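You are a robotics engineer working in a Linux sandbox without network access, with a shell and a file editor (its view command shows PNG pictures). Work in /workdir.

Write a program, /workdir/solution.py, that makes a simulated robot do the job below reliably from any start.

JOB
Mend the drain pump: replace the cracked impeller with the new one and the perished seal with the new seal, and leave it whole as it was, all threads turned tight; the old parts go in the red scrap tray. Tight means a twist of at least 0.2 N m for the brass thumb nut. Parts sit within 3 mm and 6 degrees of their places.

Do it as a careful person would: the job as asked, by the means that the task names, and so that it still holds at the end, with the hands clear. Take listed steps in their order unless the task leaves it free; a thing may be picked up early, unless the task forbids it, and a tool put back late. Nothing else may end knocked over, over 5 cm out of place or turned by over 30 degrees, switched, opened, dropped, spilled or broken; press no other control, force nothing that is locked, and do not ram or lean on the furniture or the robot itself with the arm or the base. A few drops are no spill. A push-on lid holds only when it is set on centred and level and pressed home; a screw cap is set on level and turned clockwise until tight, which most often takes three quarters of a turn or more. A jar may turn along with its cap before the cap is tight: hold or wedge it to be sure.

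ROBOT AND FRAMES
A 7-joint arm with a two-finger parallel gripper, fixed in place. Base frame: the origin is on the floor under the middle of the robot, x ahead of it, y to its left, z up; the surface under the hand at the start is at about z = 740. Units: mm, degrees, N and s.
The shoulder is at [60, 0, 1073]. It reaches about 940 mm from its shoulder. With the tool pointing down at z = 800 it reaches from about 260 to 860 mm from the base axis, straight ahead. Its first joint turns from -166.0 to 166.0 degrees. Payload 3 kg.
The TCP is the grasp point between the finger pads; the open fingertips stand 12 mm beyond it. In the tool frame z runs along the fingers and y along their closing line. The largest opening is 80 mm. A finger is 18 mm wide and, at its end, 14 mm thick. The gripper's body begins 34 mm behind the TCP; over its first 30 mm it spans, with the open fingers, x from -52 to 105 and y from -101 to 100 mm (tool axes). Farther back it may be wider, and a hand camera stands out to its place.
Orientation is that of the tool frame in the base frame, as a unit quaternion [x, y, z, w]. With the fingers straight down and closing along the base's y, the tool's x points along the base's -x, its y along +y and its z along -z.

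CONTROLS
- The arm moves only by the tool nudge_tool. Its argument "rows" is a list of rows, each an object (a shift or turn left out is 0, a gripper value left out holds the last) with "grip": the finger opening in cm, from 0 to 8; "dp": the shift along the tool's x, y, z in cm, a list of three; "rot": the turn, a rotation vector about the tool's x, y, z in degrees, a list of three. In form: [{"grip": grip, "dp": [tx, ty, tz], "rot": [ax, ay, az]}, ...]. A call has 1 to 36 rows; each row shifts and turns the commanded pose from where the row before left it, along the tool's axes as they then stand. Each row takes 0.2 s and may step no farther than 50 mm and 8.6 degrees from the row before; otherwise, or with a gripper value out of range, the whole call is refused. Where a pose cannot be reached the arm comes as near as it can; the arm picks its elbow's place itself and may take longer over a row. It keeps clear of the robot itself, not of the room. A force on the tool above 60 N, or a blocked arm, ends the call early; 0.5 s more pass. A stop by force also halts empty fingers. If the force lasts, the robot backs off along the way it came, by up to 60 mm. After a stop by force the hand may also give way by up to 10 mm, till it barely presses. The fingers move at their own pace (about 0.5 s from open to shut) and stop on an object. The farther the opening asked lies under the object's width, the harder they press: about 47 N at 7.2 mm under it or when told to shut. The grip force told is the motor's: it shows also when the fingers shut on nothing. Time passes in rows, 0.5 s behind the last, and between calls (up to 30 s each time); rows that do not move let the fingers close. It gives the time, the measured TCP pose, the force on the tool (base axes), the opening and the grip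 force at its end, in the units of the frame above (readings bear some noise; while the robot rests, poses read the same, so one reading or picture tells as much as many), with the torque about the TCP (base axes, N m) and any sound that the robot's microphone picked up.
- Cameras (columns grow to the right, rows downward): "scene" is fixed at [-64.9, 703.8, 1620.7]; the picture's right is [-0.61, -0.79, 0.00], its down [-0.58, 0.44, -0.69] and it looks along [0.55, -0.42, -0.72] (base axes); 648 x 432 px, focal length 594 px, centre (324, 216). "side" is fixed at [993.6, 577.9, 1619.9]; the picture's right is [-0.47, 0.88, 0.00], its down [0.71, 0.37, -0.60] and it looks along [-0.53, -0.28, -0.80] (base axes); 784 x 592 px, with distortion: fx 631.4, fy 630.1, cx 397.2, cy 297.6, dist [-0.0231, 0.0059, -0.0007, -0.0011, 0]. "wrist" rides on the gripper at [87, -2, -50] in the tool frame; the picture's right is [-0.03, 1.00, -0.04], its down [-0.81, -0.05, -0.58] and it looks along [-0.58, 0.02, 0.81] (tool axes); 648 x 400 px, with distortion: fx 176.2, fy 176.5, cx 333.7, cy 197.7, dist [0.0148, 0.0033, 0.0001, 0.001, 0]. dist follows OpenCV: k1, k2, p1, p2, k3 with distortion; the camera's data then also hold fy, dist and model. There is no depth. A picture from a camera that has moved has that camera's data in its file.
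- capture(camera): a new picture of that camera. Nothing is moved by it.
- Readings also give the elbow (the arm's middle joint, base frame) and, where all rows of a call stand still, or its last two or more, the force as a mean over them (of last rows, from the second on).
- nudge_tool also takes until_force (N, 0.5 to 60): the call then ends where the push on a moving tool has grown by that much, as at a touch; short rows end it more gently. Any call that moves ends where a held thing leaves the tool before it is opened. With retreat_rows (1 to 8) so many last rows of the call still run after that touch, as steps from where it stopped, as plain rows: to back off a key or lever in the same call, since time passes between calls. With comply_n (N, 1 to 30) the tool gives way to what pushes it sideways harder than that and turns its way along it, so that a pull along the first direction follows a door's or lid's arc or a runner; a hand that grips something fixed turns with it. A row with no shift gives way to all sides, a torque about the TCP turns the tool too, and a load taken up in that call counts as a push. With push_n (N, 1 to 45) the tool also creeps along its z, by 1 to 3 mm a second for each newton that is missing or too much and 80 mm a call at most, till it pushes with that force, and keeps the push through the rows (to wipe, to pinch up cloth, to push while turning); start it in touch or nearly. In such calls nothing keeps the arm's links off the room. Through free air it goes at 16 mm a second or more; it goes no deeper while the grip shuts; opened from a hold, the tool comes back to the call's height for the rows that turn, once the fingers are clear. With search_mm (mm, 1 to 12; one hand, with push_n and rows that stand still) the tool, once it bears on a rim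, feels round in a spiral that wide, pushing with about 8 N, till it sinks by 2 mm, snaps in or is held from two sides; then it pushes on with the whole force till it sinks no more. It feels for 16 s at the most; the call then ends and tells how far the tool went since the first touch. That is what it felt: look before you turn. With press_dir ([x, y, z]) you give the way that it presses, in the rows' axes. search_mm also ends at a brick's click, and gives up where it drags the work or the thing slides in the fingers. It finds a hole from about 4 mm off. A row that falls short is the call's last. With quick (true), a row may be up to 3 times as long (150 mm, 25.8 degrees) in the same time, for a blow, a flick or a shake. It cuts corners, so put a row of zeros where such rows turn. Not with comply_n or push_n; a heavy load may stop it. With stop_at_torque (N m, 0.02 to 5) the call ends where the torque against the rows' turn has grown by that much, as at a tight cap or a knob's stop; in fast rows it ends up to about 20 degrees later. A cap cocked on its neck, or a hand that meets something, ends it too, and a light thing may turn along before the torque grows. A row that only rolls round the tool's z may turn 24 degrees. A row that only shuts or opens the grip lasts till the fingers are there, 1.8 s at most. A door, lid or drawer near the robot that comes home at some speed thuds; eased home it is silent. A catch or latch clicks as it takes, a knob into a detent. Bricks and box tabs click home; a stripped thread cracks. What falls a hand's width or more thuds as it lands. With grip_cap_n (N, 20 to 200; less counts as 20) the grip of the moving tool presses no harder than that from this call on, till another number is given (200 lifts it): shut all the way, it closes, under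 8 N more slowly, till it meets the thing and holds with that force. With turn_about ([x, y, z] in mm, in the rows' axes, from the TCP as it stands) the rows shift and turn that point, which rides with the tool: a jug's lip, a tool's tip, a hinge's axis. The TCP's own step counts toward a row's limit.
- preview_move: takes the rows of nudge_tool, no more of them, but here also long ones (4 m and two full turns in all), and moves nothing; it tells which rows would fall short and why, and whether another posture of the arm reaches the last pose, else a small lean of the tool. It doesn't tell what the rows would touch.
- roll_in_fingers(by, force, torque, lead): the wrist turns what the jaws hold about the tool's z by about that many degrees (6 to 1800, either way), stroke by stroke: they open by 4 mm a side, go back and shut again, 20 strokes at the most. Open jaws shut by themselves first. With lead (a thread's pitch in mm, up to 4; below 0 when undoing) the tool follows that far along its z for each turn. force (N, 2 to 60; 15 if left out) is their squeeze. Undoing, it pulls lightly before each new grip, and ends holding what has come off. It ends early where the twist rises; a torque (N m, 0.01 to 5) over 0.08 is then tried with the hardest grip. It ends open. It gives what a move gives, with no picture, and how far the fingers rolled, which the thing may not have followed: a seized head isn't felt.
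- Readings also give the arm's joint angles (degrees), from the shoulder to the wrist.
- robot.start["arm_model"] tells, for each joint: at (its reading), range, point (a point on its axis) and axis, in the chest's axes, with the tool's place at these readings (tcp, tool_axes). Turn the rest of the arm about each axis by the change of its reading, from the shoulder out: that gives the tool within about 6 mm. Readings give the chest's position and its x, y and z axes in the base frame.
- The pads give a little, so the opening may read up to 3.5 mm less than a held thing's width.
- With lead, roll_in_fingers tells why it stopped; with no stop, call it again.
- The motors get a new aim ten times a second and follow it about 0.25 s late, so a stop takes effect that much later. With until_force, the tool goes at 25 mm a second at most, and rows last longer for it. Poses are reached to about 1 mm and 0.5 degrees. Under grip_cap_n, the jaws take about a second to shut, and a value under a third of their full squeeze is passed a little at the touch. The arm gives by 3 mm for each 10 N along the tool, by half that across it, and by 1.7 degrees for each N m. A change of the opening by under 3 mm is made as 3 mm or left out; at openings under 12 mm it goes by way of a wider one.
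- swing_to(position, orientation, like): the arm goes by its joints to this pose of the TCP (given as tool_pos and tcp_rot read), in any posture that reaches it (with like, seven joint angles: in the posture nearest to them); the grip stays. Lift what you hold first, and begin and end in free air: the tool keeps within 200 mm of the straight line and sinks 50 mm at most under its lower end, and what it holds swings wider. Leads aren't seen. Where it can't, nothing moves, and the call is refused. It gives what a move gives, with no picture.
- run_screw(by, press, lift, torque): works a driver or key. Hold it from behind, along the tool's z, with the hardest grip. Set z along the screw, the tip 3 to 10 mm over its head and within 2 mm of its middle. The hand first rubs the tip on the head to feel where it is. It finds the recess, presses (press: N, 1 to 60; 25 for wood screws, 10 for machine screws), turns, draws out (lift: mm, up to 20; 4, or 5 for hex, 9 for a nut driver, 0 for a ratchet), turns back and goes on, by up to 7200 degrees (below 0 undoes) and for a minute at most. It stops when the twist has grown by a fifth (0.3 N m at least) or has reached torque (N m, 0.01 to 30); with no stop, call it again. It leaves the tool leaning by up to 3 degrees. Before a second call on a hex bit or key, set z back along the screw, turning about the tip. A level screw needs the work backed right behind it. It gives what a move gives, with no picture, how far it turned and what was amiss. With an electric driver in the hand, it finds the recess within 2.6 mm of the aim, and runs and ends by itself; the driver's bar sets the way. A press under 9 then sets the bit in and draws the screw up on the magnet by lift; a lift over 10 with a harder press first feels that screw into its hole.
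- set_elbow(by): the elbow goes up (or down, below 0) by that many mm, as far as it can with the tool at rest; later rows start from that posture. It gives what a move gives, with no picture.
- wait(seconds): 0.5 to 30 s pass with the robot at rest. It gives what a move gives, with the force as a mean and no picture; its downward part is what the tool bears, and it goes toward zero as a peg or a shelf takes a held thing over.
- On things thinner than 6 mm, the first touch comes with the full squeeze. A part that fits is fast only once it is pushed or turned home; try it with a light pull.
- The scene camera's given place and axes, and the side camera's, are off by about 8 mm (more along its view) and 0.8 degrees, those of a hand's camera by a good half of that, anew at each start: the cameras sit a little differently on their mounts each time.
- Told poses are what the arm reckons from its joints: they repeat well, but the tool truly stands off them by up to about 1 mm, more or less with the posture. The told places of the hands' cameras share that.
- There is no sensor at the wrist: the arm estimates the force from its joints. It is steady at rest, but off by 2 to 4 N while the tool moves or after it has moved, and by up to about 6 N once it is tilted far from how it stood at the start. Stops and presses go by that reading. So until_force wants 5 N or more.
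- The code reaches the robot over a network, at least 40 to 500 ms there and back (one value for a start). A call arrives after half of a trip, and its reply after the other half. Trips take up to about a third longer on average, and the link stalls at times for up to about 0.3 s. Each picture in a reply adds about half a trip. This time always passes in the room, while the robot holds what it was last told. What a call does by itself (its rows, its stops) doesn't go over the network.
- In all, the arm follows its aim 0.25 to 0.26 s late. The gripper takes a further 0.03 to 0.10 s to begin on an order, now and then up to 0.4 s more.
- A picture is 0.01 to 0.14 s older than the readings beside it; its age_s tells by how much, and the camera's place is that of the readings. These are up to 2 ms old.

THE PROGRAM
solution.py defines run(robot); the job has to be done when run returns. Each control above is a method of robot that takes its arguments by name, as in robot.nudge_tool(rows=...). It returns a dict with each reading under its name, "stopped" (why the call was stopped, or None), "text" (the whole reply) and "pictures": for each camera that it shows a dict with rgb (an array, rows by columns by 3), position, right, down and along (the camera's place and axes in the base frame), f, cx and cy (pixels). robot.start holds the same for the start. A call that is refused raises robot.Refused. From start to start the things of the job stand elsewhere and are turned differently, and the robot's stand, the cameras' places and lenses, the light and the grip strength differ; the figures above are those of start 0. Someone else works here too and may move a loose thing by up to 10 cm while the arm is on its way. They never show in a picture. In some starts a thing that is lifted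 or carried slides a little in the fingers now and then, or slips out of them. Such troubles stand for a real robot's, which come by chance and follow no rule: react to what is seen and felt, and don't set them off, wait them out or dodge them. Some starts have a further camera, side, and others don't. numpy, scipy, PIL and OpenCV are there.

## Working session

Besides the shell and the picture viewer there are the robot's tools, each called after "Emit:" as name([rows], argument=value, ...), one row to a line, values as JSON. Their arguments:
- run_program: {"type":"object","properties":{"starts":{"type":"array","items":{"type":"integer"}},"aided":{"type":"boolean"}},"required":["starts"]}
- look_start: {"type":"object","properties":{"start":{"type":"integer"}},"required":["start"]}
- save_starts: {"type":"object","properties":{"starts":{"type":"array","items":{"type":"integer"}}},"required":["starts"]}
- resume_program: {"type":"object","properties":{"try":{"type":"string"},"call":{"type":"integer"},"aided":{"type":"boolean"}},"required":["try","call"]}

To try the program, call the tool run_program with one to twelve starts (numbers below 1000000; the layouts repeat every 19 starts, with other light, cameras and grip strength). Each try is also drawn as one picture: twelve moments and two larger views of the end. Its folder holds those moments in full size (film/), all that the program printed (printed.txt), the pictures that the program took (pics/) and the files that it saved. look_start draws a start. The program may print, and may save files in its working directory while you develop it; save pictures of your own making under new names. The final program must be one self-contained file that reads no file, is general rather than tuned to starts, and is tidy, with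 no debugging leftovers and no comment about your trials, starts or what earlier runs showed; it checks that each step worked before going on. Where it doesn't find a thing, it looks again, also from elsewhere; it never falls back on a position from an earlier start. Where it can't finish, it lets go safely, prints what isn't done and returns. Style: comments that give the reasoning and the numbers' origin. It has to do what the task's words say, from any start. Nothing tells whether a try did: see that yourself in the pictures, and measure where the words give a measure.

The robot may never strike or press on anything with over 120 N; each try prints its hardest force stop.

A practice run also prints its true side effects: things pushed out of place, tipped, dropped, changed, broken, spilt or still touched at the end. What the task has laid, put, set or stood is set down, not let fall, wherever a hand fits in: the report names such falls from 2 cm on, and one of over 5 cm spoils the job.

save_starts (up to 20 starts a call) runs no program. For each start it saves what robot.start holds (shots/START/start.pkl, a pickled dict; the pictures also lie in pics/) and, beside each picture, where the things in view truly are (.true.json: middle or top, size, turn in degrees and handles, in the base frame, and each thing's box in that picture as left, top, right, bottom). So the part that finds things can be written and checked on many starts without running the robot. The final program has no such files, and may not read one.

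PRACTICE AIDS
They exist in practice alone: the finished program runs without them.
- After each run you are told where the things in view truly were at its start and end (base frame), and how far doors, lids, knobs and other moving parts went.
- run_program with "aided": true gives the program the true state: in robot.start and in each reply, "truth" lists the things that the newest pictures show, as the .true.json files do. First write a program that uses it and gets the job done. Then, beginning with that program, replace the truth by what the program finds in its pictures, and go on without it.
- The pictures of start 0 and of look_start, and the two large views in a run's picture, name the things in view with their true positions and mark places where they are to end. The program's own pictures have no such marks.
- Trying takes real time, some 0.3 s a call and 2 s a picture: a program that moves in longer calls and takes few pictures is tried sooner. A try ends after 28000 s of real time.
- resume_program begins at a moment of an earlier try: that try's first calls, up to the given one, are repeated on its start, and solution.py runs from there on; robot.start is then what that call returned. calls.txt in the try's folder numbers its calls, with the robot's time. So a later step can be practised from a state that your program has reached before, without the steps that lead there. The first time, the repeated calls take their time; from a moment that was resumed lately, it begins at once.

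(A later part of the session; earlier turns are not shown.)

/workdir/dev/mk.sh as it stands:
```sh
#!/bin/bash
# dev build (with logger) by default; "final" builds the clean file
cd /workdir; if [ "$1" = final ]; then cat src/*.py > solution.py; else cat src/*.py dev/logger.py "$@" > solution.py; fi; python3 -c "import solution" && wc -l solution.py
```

```bash
cd /workdir && sed -n 1,250p src/70_job.py
```

```text
# ---------------------------------------------------------------------------------------------
# The job
# ---------------------------------------------------------------------------------------------

class Mender(Worker):

    # --- taking stock

    def lookouts(self):
        """Places to look at from above: round where the scene camera looks, then farther afield."""
        scene = self.robot.start["pictures"]["scene"]
        eye, along = np.array(scene["position"]), np.array(scene["along"])
        middle = np.clip(bearing(eye + along * (TABLE_GUESS - eye[2]) / along[2]), -45, 45)
        side = 1 if bearing(self.arm.tcp) > middle else -1
        for reach, way in ((550, 25), (550, 0), (550, -25), (400, -12), (400, 18), (600, 45),
                           (740, 25), (740, 0), (740, -25), (600, -45)):
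            yield at(SHOULDER, 0) + reach * heading(middle + side * way)

    def take_stock(self):
        lookouts = self.lookouts()
        views = [self.look_from_above(next(lookouts)) for _ in range(3)]

        def look_for(name, find):
            while (found := find()) is None:
                place = next(lookouts, None)
                if place is None:
                    raise Failed(f"the {name} can't be found")
                views.append(self.look_from_above(place))
            return found

        views.append(self.look_from_above(look_for("pump", lambda: self.find_pump(views))))
        self.pump = look_for("pump", lambda: self.find_pump(views))
        self.measure_pump(views)
        self.name_parts(self.pump[SIZE])

        def around(step):
            return Plan([view.tcp for view in views], 350, step)

        def tray(views, share=0.8):
            return find_tray(views, around(3), self.table, share)

        views.append(self.look_from_above(look_for("tray", lambda: tray(views, 0.6)).middle))
        self.tray = look_for("tray", lambda: tray(views[-1:]) or tray(views))
        seal, impeller = self.new_seal, self.new_impeller
        seal.pose = look_for(seal.name, lambda: self.find_part(seal, views, around(2), self.table + RAIL_TOP))
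        views.append(self.look_from_above(seal.pose))
        self.board = find_board(views, seal.pose[:3], self.table)
        self.map_bench(views)
        impeller.pose = look_for(impeller.name, lambda: self.find_part(impeller, views, around(2), self.table + 2))
        views.append(self.look_from_above(impeller.pose))
        self.map_bench(views)

    def measure_pump(self, views):
        """Finds the pump's pose and size, and with them the camera's true mount.

        Rolling the hand over the pump swings the mount's error round, which tells it from the pump's
        place. No roll does that for the height, so the spout's top is touched.
        """
        arm, doubt, way = self.arm, np.array([10, 10, 10, 5, 0, 0, 0.04]), bearing(self.pump)
        self.pump = PUMP.fit(views, self.pump, doubt, slide=10, calibrate=True)
        self.travel(self.on_pump(0, SPOUT_TOP) + 110 * UP - 25 * heading(way), way)
        views = views + [self.look()]
        self.pump = PUMP.fit(views, self.pump, doubt, slide=12, calibrate=True)
        for twist in (-60, 50, 160):
            self.glide(self.on_pump(0, SPOUT_TOP) + 35 * UP, way + twist, step=20)
            views.append(self.look())
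        self.pump = PUMP.fit(views, self.pump, doubt, slide=16, calibrate=True)
        top = self.on_pump(0, SPOUT_TOP) + TIP * UP
        arm.jaws(16)                    # both fingertips over the spout's wall
        self.glide(top + 10 * UP, way)
        if not self.feel_down(top[2] - 10, expected=top[2] + 1):
            raise Failed("the pump isn't where it was seen")
        self.mount[2] -= arm.tcp[2] - top[2]
        self.pump[2] += arm.tcp[2] - top[2]
        for view in views:
            view.clear = view.clear_of_hand()
        for _ in range(2):              # the foot's height hangs on the size, and the size on the height
            self.pump = PUMP.fit(views, self.pump, doubt * (1, 1, 0, 1, 1, 1, 1), calibrate=True)
            self.table = self.pump[2] = arm.tcp[2] - TIP - SPOUT_TOP * self.pump[SIZE]

    def name_parts(self, size):
        # The fingers widen upwards and the spout stands close by, so a nut is held high up.
        self.nuts = [Part("thumb nut", NUT, size, 14.5, 17, 27.8, 9.5, NUT_SEAT, stud) for stud in (-STUD, STUD)]
        self.cover = Part("cover", COVER, size, 69, 40, 32, 22, COVER_SEAT)
        self.old_impeller, self.new_impeller = (Part(name, IMPELLER, size, 21, 35, 13, 14.5, IMPELLER_SEAT)
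                                                for name in ("cracked impeller", "new impeller"))
        # Pinched across, the old seal would jam on its lip: it is taken by its wall, above the 3 mm lip.
        self.old_seal = Part("perished seal", SEAL, size, 29, SEAL_HEIGHT, 4.5, 3.4, SHOULDER_TOP, side=26.4)
        self.new_seal = Part("new seal", BLUE_SEAL, size, 29, SEAL_HEIGHT, 58, 9.0, SHOULDER_TOP)
        self.scraps = [self.old_impeller, self.old_seal]
        self.parts = [*self.nuts, self.cover, *self.scraps, self.new_impeller, self.new_seal]

    # --- over the pump

    def hover(self, part, height, yaw):
        """Brings the hand to where it would hold the part's foot at that height over its seat, and looks."""
        self.travel(self.on_pump(part.stud, height) + part.grip * UP, yaw)
        self.check_hold()
        return self.follow_pump()

    def proud(self, part):
        """Feels with the fingertips how much higher the part's top stands than when it is seated."""
        arm = self.arm
        top = self.seat_of(part)[:3] + (part.height + part.mark + TIP) * UP
        self.glide(top + (12 if part.pose is None else 30) * UP, step=15)       # one that fell may stand high
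        if arm.wound_up:                # heights only compare in like postures
            self.travel(arm.aim, arm.yaw)
        arm.jaws((2 * part.radius if part.ring else part.width) - 17)       # each tip, 14 mm thick, over its rim
        self.feel_down(top[2] - 6, expected=top[2] + 0.5)
        height = arm.tcp[2] - top[2]
        self.rise(6)
        return height

    def wring(self, z, force):
        """Works the held impeller along its shaft to that height, twisting it to and fro.

        The fit may hold harder than the pump weighs; friction spent on the twist lets a light pull
        or push do. The arm is a spring of about 2 N/mm that also bends sideways under load,
        which would cock the impeller, so each stroke gives way to the side.
        """
        arm, rest, yaw = self.arm, self.arm.force, self.arm.yaw
        way, heights = np.sign(z - arm.tcp[2]), []
        for stroke in range(30):
            load = arm.force - rest
            shift = at(np.clip(0.15 * load, -1, 1), np.clip((way * force + load[2]) / 2.5, -5, 5))
            arm.send(arm.rows_to(arm.aim + shift) + arm.rows_rolling(arm.yaw - yaw + 35 * (-1) ** stroke), free=False)
            heights.append(way * arm.tcp[2])
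            if heights[-1] > way * z or (stroke > 4 and heights[-1] < heights[-3] + 0.3):
                break
        arm.send(arm.rows_rolling(arm.yaw - yaw) + arm.rows_to(arm.tcp, step=5), free=False)

    def lift_off(self, part, height, aside):
        """Tries to draw a part, which stands that high over its seat, straight up."""
        arm, pose, yaw = self.arm, self.seat_of(part), self.arm.yaw
        pose[2] += part.mark + height
        grip = part.grip_place(pose, yaw) + aside * heading(yaw + 90)
        arm.jaws(part.open)
        self.settle(at(grip, pose[2] + part.height + TIP + 5), tool_axes(pose, yaw))
        self.feel_down(grip[2])
        if arm.tcp[2] < grip[2] + 1.5 and self.take_hold(part, pose):
            if part.shape is IMPELLER:
                self.wring(grip[2] - height + SHAFT_TOP - IMPELLER_SEAT + 4, 9)
            # Under a harder pull the pump, which weighs 20 to 25 N, would come along.
            stop = arm.send(arm.rows_to_height(grip[2] - height + 33, 4), until_force=14)
            self.check_hold()
            if not stop or "left the tool" in stop:
                return
            self.rise(-5, step=3)
            self.held, part.pose = None, pose
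        arm.jaws(part.open)

    def take_off(self, part, aside):
        """Tries to take a part off its seat, and tells whether it was felt there at all."""
        seat = self.seat_of(part)
        grip = seat[:3] + part.grip * UP
        if part.shape is NUT:
            yaw = self.stroke(grip)[0]
        elif part.shape is IMPELLER:
            yaw = self.best_yaw(grip, spare=35)
        else:
            yaw = self.best_yaw(grip, self.grip_line(part, seat))
        self.hover(part, part.seat + 40, yaw)
        height = self.proud(part)
        if not -2.5 < height < (SHAFT_TOP - IMPELLER_SEAT if part.shape is IMPELLER else THREAD) + 3:
            part.pose = seat
            return False
        if part.pose is None and not part.mark and height < 4:
            part.mark, height = height, 0.0
        if part.shape is NUT:
            self.undo_nut(part, height)
        else:
            self.lift_off(part, height, aside)
        return True

    def is_home(self, part):
        """Whether a loose part lies where it belongs: scrap in the tray, or the new seal on the lip."""
        if part in self.scraps:
            return part.pose[2] < self.table + TRAY_RIM and inside(self.tray, *part.pose[:2], 3 - part.radius)
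        return part.soft and np.linalg.norm((part.pose - self.seat_of(part))[:3]) < 5

    def gather(self, part):
        """Picks up a part that was just spotted, or else gets it to stand so that the next try can."""
        pose = part.pose
        if self.is_on_base(pose) and part.shape is not COVER:
            return self.draw_out(part)
        self.pick_up(part)
        if not self.held:               # next time from another side, and with its neighbours out of the way
            part.yaw = bearing(pose) + (self.arm.yaw - bearing(pose) + 70) % 180
            for other in self.lying(part):
                if apart(other.pose, pose) < other.radius + part.open / 2 + 20 and not other.ring:
                    self.bring(other, self.scrap if other in self.scraps else self.park)
        elif part not in self.scraps and not part.soft:
            # Taken off the pump's top, or at full stretch with the hand leaning, it may sit askew in the fingers.
            if pose[2] > self.table + 50 or self.arm.lean.any():
                self.park()
            elif is_tumbled(pose):
                self.stand_up(axes_of(pose)[:, 2])

    def fetch(self, part):
        """Gets the part in hand, from its seat or from wherever it lies, unless it has fallen where it belongs."""
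        for aside in (0, -0.8, 0.8, 0, -1.4, 0, 0, 0):  # a finger has but 1 mm of play inside the old seal
            over_seat = part.pose is None or apart(part.pose, self.seat_of(part)) < 3
            if part.soft or not (over_seat and self.take_off(part, aside * part.ring)):
                self.seek(part)
                if self.is_home(part):
                    return
                self.gather(part)
            if self.held:
                return
        raise Failed(f"the {part.name} can't be taken")

    def bring(self, part, put):
        """Fetches the part and puts it in place with `put`; after a slip it begins again."""
        for _ in range(6):
            try:
                self.fetch(part)
                return put()
            except Lost as trouble:
                print(f"Trying again, as {trouble}.")
        raise Failed(f"the {part.name} can't be put in place")

    def line_up(self, entry, yaw):
        """Holds the part over its seat, its foot just above the height `entry`; gives the TCP's height when seated."""
        arm, part = self.arm, self.held
        view = self.hover(part, entry + 14, yaw)
        pose, (seen, likeness) = self.held_pose(), self.see_held(view)
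        # The cover's holes show it to 0.3 mm. Smaller parts show less exactly than the grip placed them,
        # most of all along the line of sight, so the picture only counts if they have plainly slid.
        shift, sight = seen[:3] - pose[:3], pose[:3] - view.pose()[0]
        aside = np.linalg.norm(np.cross(shift, sight)) / np.linalg.norm(sight)
        if likeness > 0.2 and (part.shape is COVER or aside > 2 or np.linalg.norm(shift) > 6):
            pose = seen
        seat = self.seat_of(part)
        twist = turn(wrap(seat[YAW] - pose[YAW], 180) * UP * (part.shape is COVER))
        target = seat[:3] + twist @ (arm.tcp - pose[:3])
        self.settle(target + ((entry - part.seat) * seat[SIZE] + 6) * UP, twist @ arm.axes,
                    0.25 if part.shape is IMPELLER else 0.45)
        return target[2]

    def slip_on(self, entry, yaw, rest, push, slack=0.0):
        """Lowers the held part onto its shaft or studs until it is within `rest` of its seat.

        If it bears on their ends it feels for the hole; having been felt to sink in, it may stand higher by `slack`.
        """
        arm, part = self.arm, self.held
        for search in (3, 5):
            seated = self.line_up(entry, yaw)
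            self.feel_down(seated - 4, expected=seated + rest, force=5)
```

```bash
cd /workdir && sed -n 251,500p src/70_job.py
```

```text
            limit, before = seated + rest, np.inf
            while limit < arm.tcp[2] < before - 1.5:
                before = arm.tcp[2]
                arm.send([{}] * 5, free=False, push_n=push, search_mm=search)
                arm.take_aim()
                self.check_hold()
                self.feel_down(seated - 4, expected=seated + rest + slack, force=5)
                limit = seated + rest + slack * (arm.tcp[2] < before - 1.5)
            if arm.tcp[2] <= limit:
                return seated
            self.rise(30, step=5)
        self.park()                     # stood on the table and taken anew, it sits straight in the fingers again
        raise Lost(f"the {part.name} wouldn't go on")

    # --- the nuts

    def stroke(self, place):
        """The widest range of yaws, a quarter turn at least, in which the hand swings clear of everything."""
        yaws = bearing(place) + np.arange(TWIST[0], TWIST[1] + 1, 6)
        gaps = self.bench.clearances(place, yaws)
        runs, _ = ndimage.label(gaps >= min(8, ndimage.minimum_filter1d(gaps, 16, mode="constant", cval=-1e3).max()))
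        longest = yaws[runs == 1 + np.bincount(runs)[1:].argmax()]
        return longest[0], longest[-1]

    def follow_stud(self):
        """Jaws that hold a nut on its stud draw the arm aside, which shows along their line where the stud truly is."""
        if self.held:
            line = heading(self.arm.yaw + 90)
            self.pump[:3] += 0.6 * line * (line @ (self.arm.tcp - self.seat_of(self.held)[:3]))

    def regrip(self, nut, raised, yaw):
        """Opens, swings round to that yaw high enough to pass the spout, and grips the nut on its stud."""
        self.follow_stud()
        arm, pose, self.held = self.arm, self.seat_of(nut), None
        pose[2] += raised
        grip = pose[:3] + nut.grip * UP
        self.move(lambda: [jaw_row(nut.width + 7)] + arm.rows_to(grip + 12 * UP) + arm.rows_rolling(arm.yaw - yaw)
                  + arm.rows_to(grip, tool_axes(grip, yaw), 6))
        if not self.take_hold(nut, pose):
            arm.jaws(nut.open)
            nut.pose = pose
            raise Lost("the thumb nut isn't on its stud")
        self.follow_stud()

    def undo_nut(self, nut, turns):
        """Unscrews a nut that is already undone by so many turns, and lifts it off."""
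        arm = self.arm
        first, last = self.stroke(self.seat_of(nut)[:3] + nut.grip * UP)
        while turns < 2 * THREAD:
            self.regrip(nut, min(turns, THREAD), first)
            # A tight nut is eased loose: under a jerk the pads would skip over its knurls.
            rows = arm.rows_rolling(-8, step=2) + arm.rows_rolling(-32, step=4) if turns < 0.5 else []
            arm.send(rows + arm.rows_rolling(arm.yaw - last, (last - first) / 360 * UP) + [{}], free=False)
            turns += (arm.yaw - first) / 360
            if turns > THREAD - 1:
                # A light pull: the arm gives while the thread holds, and follows once the nut is free.
                before = arm.tcp[2]
                arm.send(arm.rows_to_height(before + 3.5) + [{}], free=False)
                if arm.tcp[2] > before + 2 and not arm.send(arm.rows_to_height(before + 18, 4), until_force=9):
                    return self.check_hold()
                self.check_hold()
        raise Failed("a thumb nut won't come off")

    def do_up_nut(self):
        arm, nut = self.arm, self.held
        first, last = self.stroke(self.seat_of(nut)[:3] + nut.grip * UP)
        self.slip_on(STUD_TOP, np.clip(arm.yaw, first, last), (THREAD + STUD_TOP - NUT_SEAT) / 2, 5)
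        raised, stop = THREAD * self.pump[SIZE], None
        while raised > -THREAD:
            self.regrip(nut, max(raised, 0), last)
            # The 0.2 N m wanted, and 0.15 that a reading may be off; less once the pads must be slipping.
            torque = 0.35 if raised > -2 else 0.25
            # A twist felt in a fast stroke only counts if the nut also bears it slowly, with a fresh grip.
            if stop and arm.send(arm.rows_rolling(48, step=4), free=False, stop_at_torque=torque):
                break
            angle = arm.yaw - first
            rows = arm.rows_rolling(angle, -np.clip(raised, 0, angle / 360) * UP) + [{}]
            stop = arm.send(rows, free=False, stop_at_torque=torque)
            raised -= max(last - arm.yaw, 60) / 360
        self.let_go()
        if self.proud(nut) > 2:
            raise Lost("the thumb nut has jammed short of the cover")
        self.rise(25)
        if raised <= -THREAD:
            self.unsure.append("the fingers slipped on a thumb nut before it was felt to be tight")

    # --- the steps

    def open_pump(self):
        for nut, left in zip(self.nuts, (NUT.shifted(STUD, NUT_SEAT), Shape())):
            self.bring(nut, self.park)
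            self.pump_shape = BODY + COVER.shifted(0, COVER_SEAT) + left
        self.bring(self.cover, self.park)
        self.pump_shape = BODY

    def check_tray(self):
        """The tray is loose, so it is looked at again before and after anything is taken there."""
        views, middle = [], at(self.tray.middle, 0)
        for shift in (0, 120, -120):
            views.append(self.look_from_above(middle + shift * heading(bearing(middle) + 90)))
            tray = find_tray(views, Plan([middle], 280, 3), self.table)
            if tray:
                self.tray = tray
                return
        raise Failed("the tray can't be found")

    def scrap(self):
        """The impeller goes into the tray's nearest corner. That leaves its length to the seal and the fingers."""
        tray, part, middle = self.tray, self.held, at(self.tray.middle, self.table + TRAY_FLOOR)
        if not part:
            return
        corner = at(self.old_impeller.pose if part.ring else SHOULDER, 0) - middle
        along, across = (way * np.sign(way @ corner) for way in (heading(tray.yaw), heading(tray.yaw + 90)))
        if part.ring:
            place = middle - 12 * along - (tray.width / 2 - 50) * across
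        else:
            place = middle + (tray.length / 2 - 37) * along + (tray.width / 2 - 39) * across
        self.set_down(place, self.best_yaw(place + part.grip * UP, tray.yaw + 90 if part.ring else bearing(place)))
        self.arm.jaws(70)
        if self.spot(part, part.pose, [self.look()]) is None:
            raise Lost(f"the {part.name} doesn't show in the tray")

    def scrap_old_parts(self):
        """The seal comes out while the shaft is bare, as a finger has to go inside it."""
        self.check_tray()
        for part in self.scraps:
            try:
                for _ in range(3):
                    self.bring(part, self.scrap)
                    self.check_tray()
                    if self.is_home(part):
                        break
                else:
                    raise Failed(f"the {part.name} doesn't show in the tray")
            except Failed as trouble:
                if part.pose is None or apart(part.pose, self.pump) < 60:
                    raise
                self.unsure.append(str(trouble))        # once off the pump, it doesn't hinder the rest
        self.new_impeller.mark, self.new_seal.mark = self.old_impeller.mark, self.old_seal.mark

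    def fit_impeller(self):
        arm, impeller = self.arm, self.held
        # Its vanes stand as the old one's did, if the wrist gets there with room to twist.
        yaw = self.best_yaw(self.on_pump(0, STUD_TOP), self.pump[YAW] - impeller.in_hand[1], 35, IMPELLER.period)
        seated = self.slip_on(SHAFT_TOP, yaw, (SHAFT_TOP - IMPELLER_SEAT) * self.pump[SIZE] - 2, 12, slack=1)
        for push in (20, 28, 36):
            arm.send(arm.rows_to(arm.aim, tool_axes(arm.aim, yaw)) + [{}], free=False)
            self.wring(seated + 0.3, push)
            self.let_go()
            pose = self.seat_of(impeller)
            pose[2] += (height := self.proud(impeller))
            self.rise(20)
            if abs(height) < 1:
                return
            arm.jaws(impeller.open)
            self.follow_pump()
            self.settle(at(self.pump, arm.aim[2] - 15), tool_axes(self.pump, yaw))
            if self.feel_down(pose[2] + impeller.grip) or not self.take_hold(impeller, pose):
                impeller.pose = pose
                raise Lost("the new impeller isn't on its shaft")
            seated = arm.tcp[2] - height - 1
        self.let_go()
        raise Failed("the new impeller won't go home")

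    def fit_seal(self):
        """Lays the seal on the lip. It has 0.6 mm of play there, so the jaws nudge it to the middle until it drops."""
        arm, seal = self.arm, self.new_seal
        yaw = self.best_yaw(self.on_pump(0, STUD_TOP), self.pump[YAW], 50)
        if self.held:
            self.line_up(STUD_TOP - 10, yaw)
        else:
            arm.jaws(seal.open + 4)
            self.hover(seal, STUD_TOP, yaw)
        z, off = self.seat_of(seal)[2] + seal.mark + TIP + 1.2, 0 * UP
        for _ in range(5):
            self.feel_down(z)
            arm.jaws(seal.open)
            self.held, seal.pose = None, self.seat_of(seal)
            if arm.tcp[2] > z + 3:
                raise Lost("the new seal lies askew")
            seen = []
            for twist in (-45, 45):     # the studs leave no room for fingers on their own line
                place = at(self.pump[:3] - 0.7 * off / max(np.linalg.norm(off), 1), z)
                self.glide(place, yaw + twist)
                self.settle(place, tool_axes(place, yaw + twist))
                arm.send([jaw_row(seal.width - 0.8), {}, jaw_row(seal.open)])
                view = self.follow_pump()
                pose = BLUE_SEAL.fit([view], self.seat_of(seal), (3, 3, 2, 0, 3, 3, 0), slide=6)
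                seen.append((*(pose - self.pump)[:2], BLUE_SEAL.likeness([view], pose)))
            off, likeness = at(np.mean(seen, 0), 0), np.mean(seen, 0)[2]
            self.rise(16)
            if likeness < 0.1:
                raise Lost("the new seal isn't on the pump")
            seal.pose = None
            if self.proud(seal) < 1.3 and np.linalg.norm(off) < 1.3:       # riding on the lip, it stands 3 mm high
                return self.rise(25)
            arm.jaws(seal.open + 4)
        raise Failed("the new seal won't seat")

    def close_pump(self):
        self.bring(self.cover, self.fit_cover)
        self.pump_shape = BODY + COVER.shifted(0, COVER_SEAT)
        for nut in self.nuts:
            self.bring(nut, self.do_up_nut)
            self.pump_shape += NUT.shifted(nut.stud, NUT_SEAT)

    def fit_cover(self):
        # The same way round as it came off, if the wrist gets there.
        first = bearing(self.pump) + TWIST[0]
        yaw = first + (self.pump[YAW] - self.cover.in_hand[1] - first) % 360
        self.slip_on(STUD_TOP, yaw if yaw < bearing(self.pump) + TWIST[1] else yaw - 180, 1.8, 8)
        self.let_go()
        self.rise(35)

    def stand_clear(self):
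        """Puts down what is still held, unless it is fast on the pump, and lifts the hand."""
        arm = self.arm
        if self.held and not arm.send(arm.rows_to_height(arm.aim[2] + 30, 4), until_force=9):
            with suppress(Failed):
                self.park()
        self.held = None
        arm.jaws(arm.opening + 6)
        self.glide(at(arm.aim, self.table + HIGH))


def run(robot):
    mender = Mender(robot)
    steps = [("finding the pump, the spares and the tray", mender.take_stock),
             ("taking off the nuts and the cover", mender.open_pump),
             ("scrapping the old impeller and seal", mender.scrap_old_parts),
             ("fitting the new impeller", lambda: mender.bring(mender.new_impeller, mender.fit_impeller)),
             ("fitting the new seal", lambda: mender.bring(mender.new_seal, mender.fit_seal)),
             ("refitting the cover and tightening the nuts", mender.close_pump)]
    try:
        while steps:
            steps[0][1]()
            del steps[0]
        print("; ".join(["The pump is put together with its new parts"] + mender.unsure) + ".")
    except (Failed, robot.Refused) as trouble:
        print(f"Stopped, as {trouble}. Not done: {'; '.join(name for name, _ in steps)}.")
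        mender.arm.take_aim()
    try:
        mender.stand_clear()
    except (Failed, robot.Refused) as trouble:
        print(f"The hand may not be clear, as {trouble}.")
```

```bash
cd /workdir && dev/mk.sh final && cp -r src bak/src_055 && grep -n -i -E "open\(|pickle|truth|import " solution.py
```

```text
1809 solution.py
5:from collections import namedtuple
6:from contextlib import suppress
8:import cv2
9:import numpy as np
10:from scipy import ndimage
11:from scipy.spatial.transform import Rotation
```

Emit:
run_program(starts=[100,101,102,103,104,105,106,107,108,109,110,111], aided=false)

```text
start 100: the program ran to its end; ended at 721 s after 355 calls; force stops 0; side effects: none; picture: runs/055_start100/film.png
truly, at the start (base frame, mm): drain pump middle [607.0, 464.0, 796.0], turned -127.0 degrees; new impeller middle [750.0, 61.0, 760.0], turned -50.0 degrees; new seal middle [532.0, 95.0, 758.0], turned -94.0 degrees; pump cover middle [607.0, 464.0, 848.0], turned -127.0 degrees; brass thumb nut middle [639.0, 507.0, 842.0], turned -127.0 degrees; brass thumb nut middle [574.0, 420.0, 842.0], turned -127.0 degrees; pump scrap top [533.0, 675.0, 747.0], turned -79.0 degrees
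truly, at the end (base frame, mm): drain pump middle [606.0, 463.0, 796.0], turned -127.0 degrees; new impeller middle [606.0, 464.0, 828.0], turned -66.0 degrees; new seal middle [607.0, 464.0, 824.0], turned -38.0 degrees; pump cover middle [608.0, 464.0, 848.0], turned -127.0 degrees; brass thumb nut middle [639.0, 507.0, 842.0], turned 101.0 degrees; brass thumb nut middle [574.0, 420.0, 842.0], turned 106.0 degrees; cracked impeller middle [490.0, 647.0, 764.0], turned -119.0 degrees; perished seal middle [543.0, 685.0, 750.0], turned -79.0 degrees; pump scrap top [533.0, 675.0, 747.0], turned -79.0 degrees; red scrap tray middle [533.0, 675.0, 756.0], turned -79.0 degrees
The pump is put together with its new parts.

start 101: the program ran to its end; ended at 720 s after 349 calls; force stops 0; side effects: none; picture: runs/055_start101/film.png
truly, at the start (base frame, mm): drain pump middle [546.0, 568.0, 798.0], turned -96.0 degrees; new impeller middle [425.0, 384.0, 764.0], turned -82.0 degrees; new seal middle [645.0, 207.0, 763.0], turned -75.0 degrees; pump cover middle [546.0, 568.0, 846.0], turned -96.0 degrees; brass thumb nut middle [552.0, 619.0, 841.0], turned -96.0 degrees; brass thumb nut middle [541.0, 518.0, 841.0], turned -96.0 degrees; perished seal middle [546.0, 568.0, 825.0], turned -96.0 degrees; pump scrap top [477.0, 733.0, 752.0], turned -61.0 degrees; lubricant can middle [335.0, 521.0, 842.0], turned 64.0 degrees; peas tin middle [391.0, 269.0, 802.0], turned 173.0 degrees
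truly, at the end (base frame, mm): drain pump middle [546.0, 568.0, 798.0], turned -96.0 degrees; new impeller middle [546.0, 568.0, 828.0], turned -145.0 degrees; new seal middle [546.0, 568.0, 825.0], turned -8.0 degrees; pump cover middle [547.0, 568.0, 846.0], turned -96.0 degrees; brass thumb nut middle [552.0, 618.0, 841.0], turned -72.0 degrees; brass thumb nut middle [540.0, 517.0, 841.0], turned -46.0 degrees; cracked impeller middle [449.0, 696.0, 768.0], turned -95.0 degrees; perished seal middle [482.0, 745.0, 755.0], turned -71.0 degrees; pump scrap top [475.0, 734.0, 752.0], turned -61.0 degrees; lubricant can middle [335.0, 521.0, 842.0], turned 64.0 degrees; red scrap tray middle [475.0, 734.0, 761.0], turned -61.0 degrees
The pump is put together with its new parts.

start 102: the program ran to its end; ended at 768 s after 365 calls; force stops 0; side effects: none; picture: runs/055_start102/film.png
truly, at the start (base frame, mm): drain pump middle [810.0, 213.0, 799.0], turned -83.0 degrees; new impeller middle [499.0, 155.0, 763.0], turned 22.0 degrees; new seal middle [667.0, -99.0, 761.0], turned -112.0 degrees; pump cover middle [810.0, 213.0, 849.0], turned -83.0 degrees; brass thumb nut middle [804.0, 265.0, 844.0], turned -83.0 degrees; brass thumb nut middle [817.0, 160.0, 844.0], turned -83.0 degrees; perished seal middle [810.0, 213.0, 826.0], turned -83.0 degrees; pump scrap top [760.0, 490.0, 750.0], turned -102.0 degrees; spares board middle [621.0, -81.0, 752.0], turned -112.0 degrees; peaches jar middle [574.0, 327.0, 809.0], turned 155.0 degrees
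truly, at the end (base frame, mm): drain pump middle [810.0, 213.0, 799.0], turned -83.0 degrees; new impeller middle [810.0, 212.0, 830.0], turned 42.0 degrees; new seal middle [810.0, 213.0, 826.0], turned 7.0 degrees; pump cover middle [811.0, 212.0, 849.0], turned -83.0 degrees; brass thumb nut middle [803.0, 265.0, 844.0], turned 158.0 degrees; brass thumb nut middle [817.0, 160.0, 844.0], turned 169.0 degrees; cracked impeller middle [710.0, 480.0, 767.0], turned -72.0 degrees; perished seal middle [774.0, 496.0, 754.0], turned -106.0 degrees; pump scrap top [760.0, 490.0, 750.0], turned -102.0 degrees; peaches jar middle [574.0, 327.0, 809.0], turned 155.0 degrees; red scrap tray middle [760.0, 490.0, 759.0], turned -102.0 degrees; rice box middle [941.0, -67.0, 841.0], turned -47.0 degrees
The pump is put together with its new parts.

start 103: the program ran to its end; ended at 776 s after 355 calls; force stops 0; side effects: none; picture: runs/055_start103/film.png
truly, at the start (base frame, mm): drain pump middle [540.0, 525.0, 787.0], turned -85.0 degrees; new impeller middle [386.0, 321.0, 749.0], turned -46.0 degrees; new seal middle [636.0, 236.0, 747.0], turned -71.0 degrees; pump cover middle [540.0, 524.0, 840.0], turned -85.0 degrees; brass thumb nut middle [534.0, 580.0, 835.0], turned -85.0 degrees; brass thumb nut middle [545.0, 469.0, 835.0], turned -85.0 degrees; perished seal middle [540.0, 525.0, 816.0], turned -85.0 degrees; pump scrap top [483.0, 749.0, 736.0], turned -116.0 degrees; hand cream tube middle [342.0, 480.0, 824.0], turned -126.0 degrees; spares board middle [591.0, 221.0, 737.0], turned -71.0 degrees
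truly, at the end (base frame, mm): drain pump middle [539.0, 525.0, 787.0], turned -84.0 degrees; new impeller middle [539.0, 525.0, 820.0], turned -24.0 degrees; new seal middle [540.0, 525.0, 816.0], turned 5.0 degrees; pump cover middle [540.0, 525.0, 840.0], turned -84.0 degrees; brass thumb nut middle [534.0, 580.0, 835.0], turned -48.0 degrees; brass thumb nut middle [545.0, 469.0, 835.0], turned -21.0 degrees; cracked impeller middle [417.0, 754.0, 753.0], turned -79.0 degrees; perished seal middle [490.0, 743.0, 739.0], turned -139.0 degrees; pump scrap top [485.0, 755.0, 736.0], turned -116.0 degrees; hand cream tube middle [342.0, 480.0, 824.0], turned -126.0 degrees; red scrap tray middle [485.0, 755.0, 745.0], turned -116.0 degrees
Trying again, as the cover slipped from the fingers.
The pump is put together with its new parts.

start 104: the program ran to its end; ended at 725 s after 364 calls; force stops 0; side effects: none; picture: runs/055_start104/film.png
truly, at the start (base frame, mm): drain pump middle [521.0, 394.0, 794.0], turned -45.0 degrees; new impeller middle [790.0, 236.0, 759.0], turned 144.0 degrees; new seal middle [642.0, 123.0, 759.0], turned -88.0 degrees; pump cover middle [521.0, 394.0, 843.0], turned -45.0 degrees; brass thumb nut middle [485.0, 430.0, 838.0], turned -45.0 degrees; brass thumb nut middle [558.0, 357.0, 838.0], turned -45.0 degrees; pump scrap top [559.0, 639.0, 746.0], turned -80.0 degrees; spares board middle [593.0, 121.0, 749.0], turned -88.0 degrees
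truly, at the end (base frame, mm): drain pump middle [521.0, 394.0, 794.0], turned -45.0 degrees; new impeller middle [521.0, 394.0, 825.0], turned 129.0 degrees; new seal middle [521.0, 394.0, 821.0], turned 44.0 degrees; pump cover middle [521.0, 394.0, 843.0], turned -45.0 degrees; brass thumb nut middle [484.0, 430.0, 838.0], turned 40.0 degrees; brass thumb nut middle [558.0, 357.0, 838.0], turned 33.0 degrees; cracked impeller middle [512.0, 611.0, 763.0], turned -42.0 degrees; perished seal middle [570.0, 651.0, 750.0], turned -80.0 degrees; pump scrap top [561.0, 641.0, 746.0], turned -80.0 degrees; black beans tin middle [762.0, 421.0, 798.0], turned -3.0 degrees; red scrap tray middle [561.0, 641.0, 754.0], turned -80.0 degrees
truly, parts that move: brown carton back bottom flap turns from 90 (shut) to 0 (open) degrees: 0 at the start, 0 to 0 on the way, 0 at the end
The pump is put together with its new parts.

start 105: the program ran to its end; ended at 836 s after 356 calls; force stops 0; side effects: none; picture: runs/055_start105/film.png
truly, at the start (base frame, mm): drain pump middle [511.0, 511.0, 798.0], turned -55.0 degrees; new impeller middle [610.0, 139.0, 763.0], turned -75.0 degrees; new seal middle [544.0, 192.0, 761.0], turned -93.0 degrees; pump cover middle [511.0, 511.0, 846.0], turned -55.0 degrees; brass thumb nut middle [482.0, 553.0, 841.0], turned -55.0 degrees; brass thumb nut middle [540.0, 469.0, 841.0], turned -55.0 degrees; pump scrap top [403.0, 665.0, 751.0], turned -67.0 degrees
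truly, at the end (base frame, mm): drain pump middle [511.0, 511.0, 798.0], turned -55.0 degrees; new impeller middle [511.0, 511.0, 828.0], turned -49.0 degrees; new seal middle [511.0, 511.0, 824.0], turned 34.0 degrees; pump cover middle [511.0, 512.0, 846.0], turned -55.0 degrees; brass thumb nut middle [481.0, 553.0, 841.0], turned -51.0 degrees; brass thumb nut middle [540.0, 469.0, 841.0], turned -45.0 degrees; cracked impeller middle [375.0, 630.0, 767.0], turned -50.0 degrees; perished seal middle [410.0, 682.0, 754.0], turned -67.0 degrees; pump scrap top [404.0, 666.0, 751.0], turned -67.0 degrees; red scrap tray middle [404.0, 666.0, 759.0], turned -67.0 degrees
The pump is put together with its new parts.

start 106: the program ran to its end; ended at 761 s after 377 calls; force stops 0; side effects: none; picture: runs/055_start106/film.png
truly, at the start (base frame, mm): drain pump middle [369.0, 500.0, 791.0], turned -60.0 degrees; new impeller middle [457.0, 295.0, 755.0], turned 178.0 degrees; new seal middle [517.0, 149.0, 752.0], turned -96.0 degrees; pump cover middle [369.0, 500.0, 842.0], turned -60.0 degrees; brass thumb nut middle [342.0, 546.0, 837.0], turned -60.0 degrees; brass thumb nut middle [397.0, 453.0, 837.0], turned -60.0 degrees; cracked impeller middle [369.0, 500.0, 823.0], turned -60.0 degrees; pump scrap top [440.0, 685.0, 742.0], turned -90.0 degrees
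truly, at the end (base frame, mm): drain pump middle [369.0, 499.0, 791.0], turned -60.0 degrees; new impeller middle [369.0, 499.0, 823.0], turned -172.0 degrees; new seal middle [369.0, 499.0, 819.0], turned 30.0 degrees; pump cover middle [370.0, 499.0, 842.0], turned -59.0 degrees; brass thumb nut middle [342.0, 546.0, 837.0], turned -38.0 degrees; brass thumb nut middle [396.0, 453.0, 837.0], turned -7.0 degrees; cracked impeller middle [402.0, 667.0, 759.0], turned 115.0 degrees; perished seal middle [452.0, 694.0, 745.0], turned -92.0 degrees; pump scrap top [441.0, 686.0, 742.0], turned -91.0 degrees; red scrap tray middle [441.0, 686.0, 750.0], turned -91.0 degrees
The pump is put together with its new parts.

start 107: the program ran to its end; ended at 814 s after 373 calls; force stops 0; side effects: none; picture: runs/055_start107/film.png
truly, at the start (base frame, mm): drain pump middle [501.0, 182.0, 800.0], turned -46.0 degrees; new impeller middle [549.0, -170.0, 762.0], turned -83.0 degrees; new seal middle [552.0, -50.0, 760.0], turned -106.0 degrees; pump cover middle [501.0, 182.0, 852.0], turned -46.0 degrees; brass thumb nut middle [462.0, 222.0, 847.0], turned -46.0 degrees; brass thumb nut middle [539.0, 142.0, 847.0], turned -46.0 degrees; perished seal middle [501.0, 182.0, 829.0], turned -46.0 degrees; pump scrap top [513.0, 480.0, 748.0], turned -92.0 degrees; spares board middle [505.0, -37.0, 750.0], turned -106.0 degrees
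truly, at the end (base frame, mm): drain pump middle [499.0, 181.0, 800.0], turned -46.0 degrees; new impeller middle [500.0, 181.0, 833.0], turned -106.0 degrees; new seal middle [499.0, 181.0, 829.0], turned 44.0 degrees; pump cover middle [499.0, 181.0, 852.0], turned -46.0 degrees; brass thumb nut middle [460.0, 221.0, 847.0], turned 148.0 degrees; brass thumb nut middle [538.0, 141.0, 847.0], turned 143.0 degrees; cracked impeller middle [462.0, 462.0, 766.0], turned -31.0 degrees; perished seal middle [526.0, 491.0, 751.0], turned 87.0 degrees; pump scrap top [513.0, 481.0, 748.0], turned -92.0 degrees; rice box middle [804.0, 211.0, 839.0], turned -153.0 degrees; red scrap tray middle [513.0, 481.0, 756.0], turned -92.0 degrees; spares board middle [505.0, -37.0, 750.0], turned -106.0 degrees
The pump is put together with its new parts.

start 108: the program ran to its end; ended at 776 s after 389 calls; force stops 0; side effects: none; picture: runs/055_start108/film.png
truly, at the start (base frame, mm): drain pump middle [514.0, 474.0, 794.0], turned -148.0 degrees; new impeller middle [588.0, 324.0, 757.0], turned -67.0 degrees; new seal middle [590.0, 104.0, 756.0], turned -99.0 degrees; pump cover middle [514.0, 474.0, 846.0], turned -148.0 degrees; brass thumb nut middle [561.0, 503.0, 840.0], turned -148.0 degrees; brass thumb nut middle [468.0, 445.0, 840.0], turned -148.0 degrees; perished seal middle [514.0, 474.0, 823.0], turned -148.0 degrees; pump scrap top [482.0, 700.0, 744.0], turned -60.0 degrees
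truly, at the end (base frame, mm): drain pump middle [514.0, 473.0, 794.0], turned -148.0 degrees; new impeller middle [514.0, 474.0, 826.0], turned -81.0 degrees; new seal middle [515.0, 474.0, 823.0], turned -59.0 degrees; pump cover middle [515.0, 474.0, 846.0], turned -148.0 degrees; brass thumb nut middle [560.0, 502.0, 840.0], turned -159.0 degrees; brass thumb nut middle [468.0, 445.0, 840.0], turned -135.0 degrees; cracked impeller middle [452.0, 655.0, 761.0], turned -149.0 degrees; perished seal middle [486.0, 712.0, 748.0], turned -77.0 degrees; pump scrap top [482.0, 700.0, 744.0], turned -60.0 degrees; peas tin middle [743.0, 591.0, 795.0], turned -133.0 degrees; red scrap tray middle [482.0, 700.0, 753.0], turned -60.0 degrees
Trying again, as the thumb nut slipped from the fingers.
The pump is put together with its new parts.

start 109: the program ran to its end; ended at 734 s after 355 calls; force stops 0; side effects: none; picture: runs/055_start109/film.png
truly, at the start (base frame, mm): drain pump middle [747.0, 319.0, 799.0], turned -41.0 degrees; new impeller middle [507.0, 222.0, 762.0], turned 83.0 degrees; new seal middle [667.0, 12.0, 761.0], turned -114.0 degrees; pump cover middle [747.0, 319.0, 849.0], turned -41.0 degrees; brass thumb nut middle [707.0, 354.0, 844.0], turned -41.0 degrees; brass thumb nut middle [788.0, 284.0, 844.0], turned -41.0 degrees; perished seal middle [747.0, 319.0, 826.0], turned -41.0 degrees; pump scrap top [591.0, 520.0, 750.0], turned -108.0 degrees
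truly, at the end (base frame, mm): drain pump middle [747.0, 319.0, 799.0], turned -41.0 degrees; new impeller middle [746.0, 319.0, 830.0], turned 85.0 degrees; new seal middle [747.0, 319.0, 826.0], turned 48.0 degrees; pump cover middle [747.0, 320.0, 849.0], turned -41.0 degrees; brass thumb nut middle [707.0, 354.0, 844.0], turned -16.0 degrees; brass thumb nut middle [787.0, 284.0, 844.0], turned -34.0 degrees; cracked impeller middle [535.0, 517.0, 766.0], turned -29.0 degrees; perished seal middle [605.0, 526.0, 753.0], turned 63.0 degrees; pump scrap top [591.0, 521.0, 750.0], turned -109.0 degrees; red scrap tray middle [591.0, 521.0, 758.0], turned -109.0 degrees
The pump is put together with its new parts.

start 110: the program ran to its end; ended at 799 s after 381 calls; force stops 0; side effects: none; picture: runs/055_start110/film.png
truly, at the start (base frame, mm): drain pump middle [424.0, 508.0, 801.0], turned -63.0 degrees; new impeller middle [388.0, 201.0, 769.0], turned 78.0 degrees; new seal middle [540.0, 152.0, 761.0], turned -93.0 degrees; pump cover middle [424.0, 508.0, 853.0], turned -63.0 degrees; brass thumb nut middle [399.0, 557.0, 848.0], turned -63.0 degrees; brass thumb nut middle [449.0, 458.0, 848.0], turned -63.0 degrees; perished seal middle [424.0, 508.0, 830.0], turned -63.0 degrees; pump scrap top [411.0, 714.0, 749.0], turned -85.0 degrees
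truly, at the end (base frame, mm): drain pump middle [424.0, 508.0, 801.0], turned -63.0 degrees; new impeller middle [425.0, 508.0, 834.0], turned 55.0 degrees; new seal middle [424.0, 508.0, 830.0], turned 27.0 degrees; pump cover middle [425.0, 508.0, 853.0], turned -63.0 degrees; brass thumb nut middle [399.0, 557.0, 848.0], turned -12.0 degrees; brass thumb nut middle [449.0, 458.0, 848.0], turned -6.0 degrees; cracked impeller middle [361.0, 684.0, 767.0], turned 119.0 degrees; perished seal middle [422.0, 727.0, 752.0], turned -87.0 degrees; pump scrap top [411.0, 714.0, 749.0], turned -85.0 degrees; red scrap tray middle [411.0, 714.0, 757.0], turned -85.0 degrees; rice box middle [744.0, 452.0, 840.0], turned -54.0 degrees
Trying again, as the new seal slipped from the fingers.
The pump is put together with its new parts.

start 111: the program ran to its end; ended at 829 s after 370 calls; force stops 0; side effects: none; picture: runs/055_start111/film.png
truly, at the start (base frame, mm): drain pump middle [373.0, 472.0, 788.0], turned -120.0 degrees; new impeller middle [550.0, 328.0, 752.0], turned -106.0 degrees; new seal middle [538.0, 214.0, 751.0], turned -76.0 degrees; pump cover middle [373.0, 472.0, 837.0], turned -120.0 degrees; brass thumb nut middle [399.0, 517.0, 832.0], turned -120.0 degrees; brass thumb nut middle [347.0, 427.0, 832.0], turned -120.0 degrees; perished seal middle [373.0, 472.0, 815.0], turned -120.0 degrees; pump scrap top [370.0, 709.0, 740.0], turned -89.0 degrees; spares board middle [489.0, 202.0, 741.0], turned -76.0 degrees; black beans tin middle [592.0, 17.0, 791.0], turned -28.0 degrees; spring water bottle middle [770.0, 197.0, 883.0], turned 149.0 degrees
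truly, at the end (base frame, mm): drain pump middle [373.0, 472.0, 788.0], turned -120.0 degrees; new impeller middle [373.0, 472.0, 819.0], turned -119.0 degrees; new seal middle [373.0, 472.0, 815.0], turned -31.0 degrees; pump cover middle [374.0, 472.0, 837.0], turned -120.0 degrees; brass thumb nut middle [399.0, 517.0, 832.0], turned -145.0 degrees; brass thumb nut middle [347.0, 427.0, 832.0], turned -164.0 degrees; cracked impeller middle [327.0, 688.0, 757.0], turned -118.0 degrees; perished seal middle [381.0, 721.0, 743.0], turned -93.0 degrees; pump scrap top [370.0, 709.0, 740.0], turned -89.0 degrees; red scrap tray middle [370.0, 709.0, 749.0], turned -89.0 degrees
The pump is put together with its new parts.
```

```bash
cd /workdir; ls runs/055_start100; tail -12 runs/055_start100/calls.txt | cut -c1-400; echo; cat runs/055_start103/printed.txt | cut -c1-300
```

```text
calls.txt
film
film.png
pics
printed.txt
solution.py
344 705.2 s nudge_tool
345 707.9 s nudge_tool
346 709.0 s nudge_tool
347 710.1 s nudge_tool
348 711.4 s nudge_tool
349 712.4 s nudge_tool
350 713.7 s nudge_tool
351 715.9 s nudge_tool
352 716.8 s nudge_tool
353 717.7 s nudge_tool
354 718.9 s nudge_tool
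355 720.6 s nudge_tool

Trying again, as the cover slipped from the fingers.
The pump is put together with its new parts.
```

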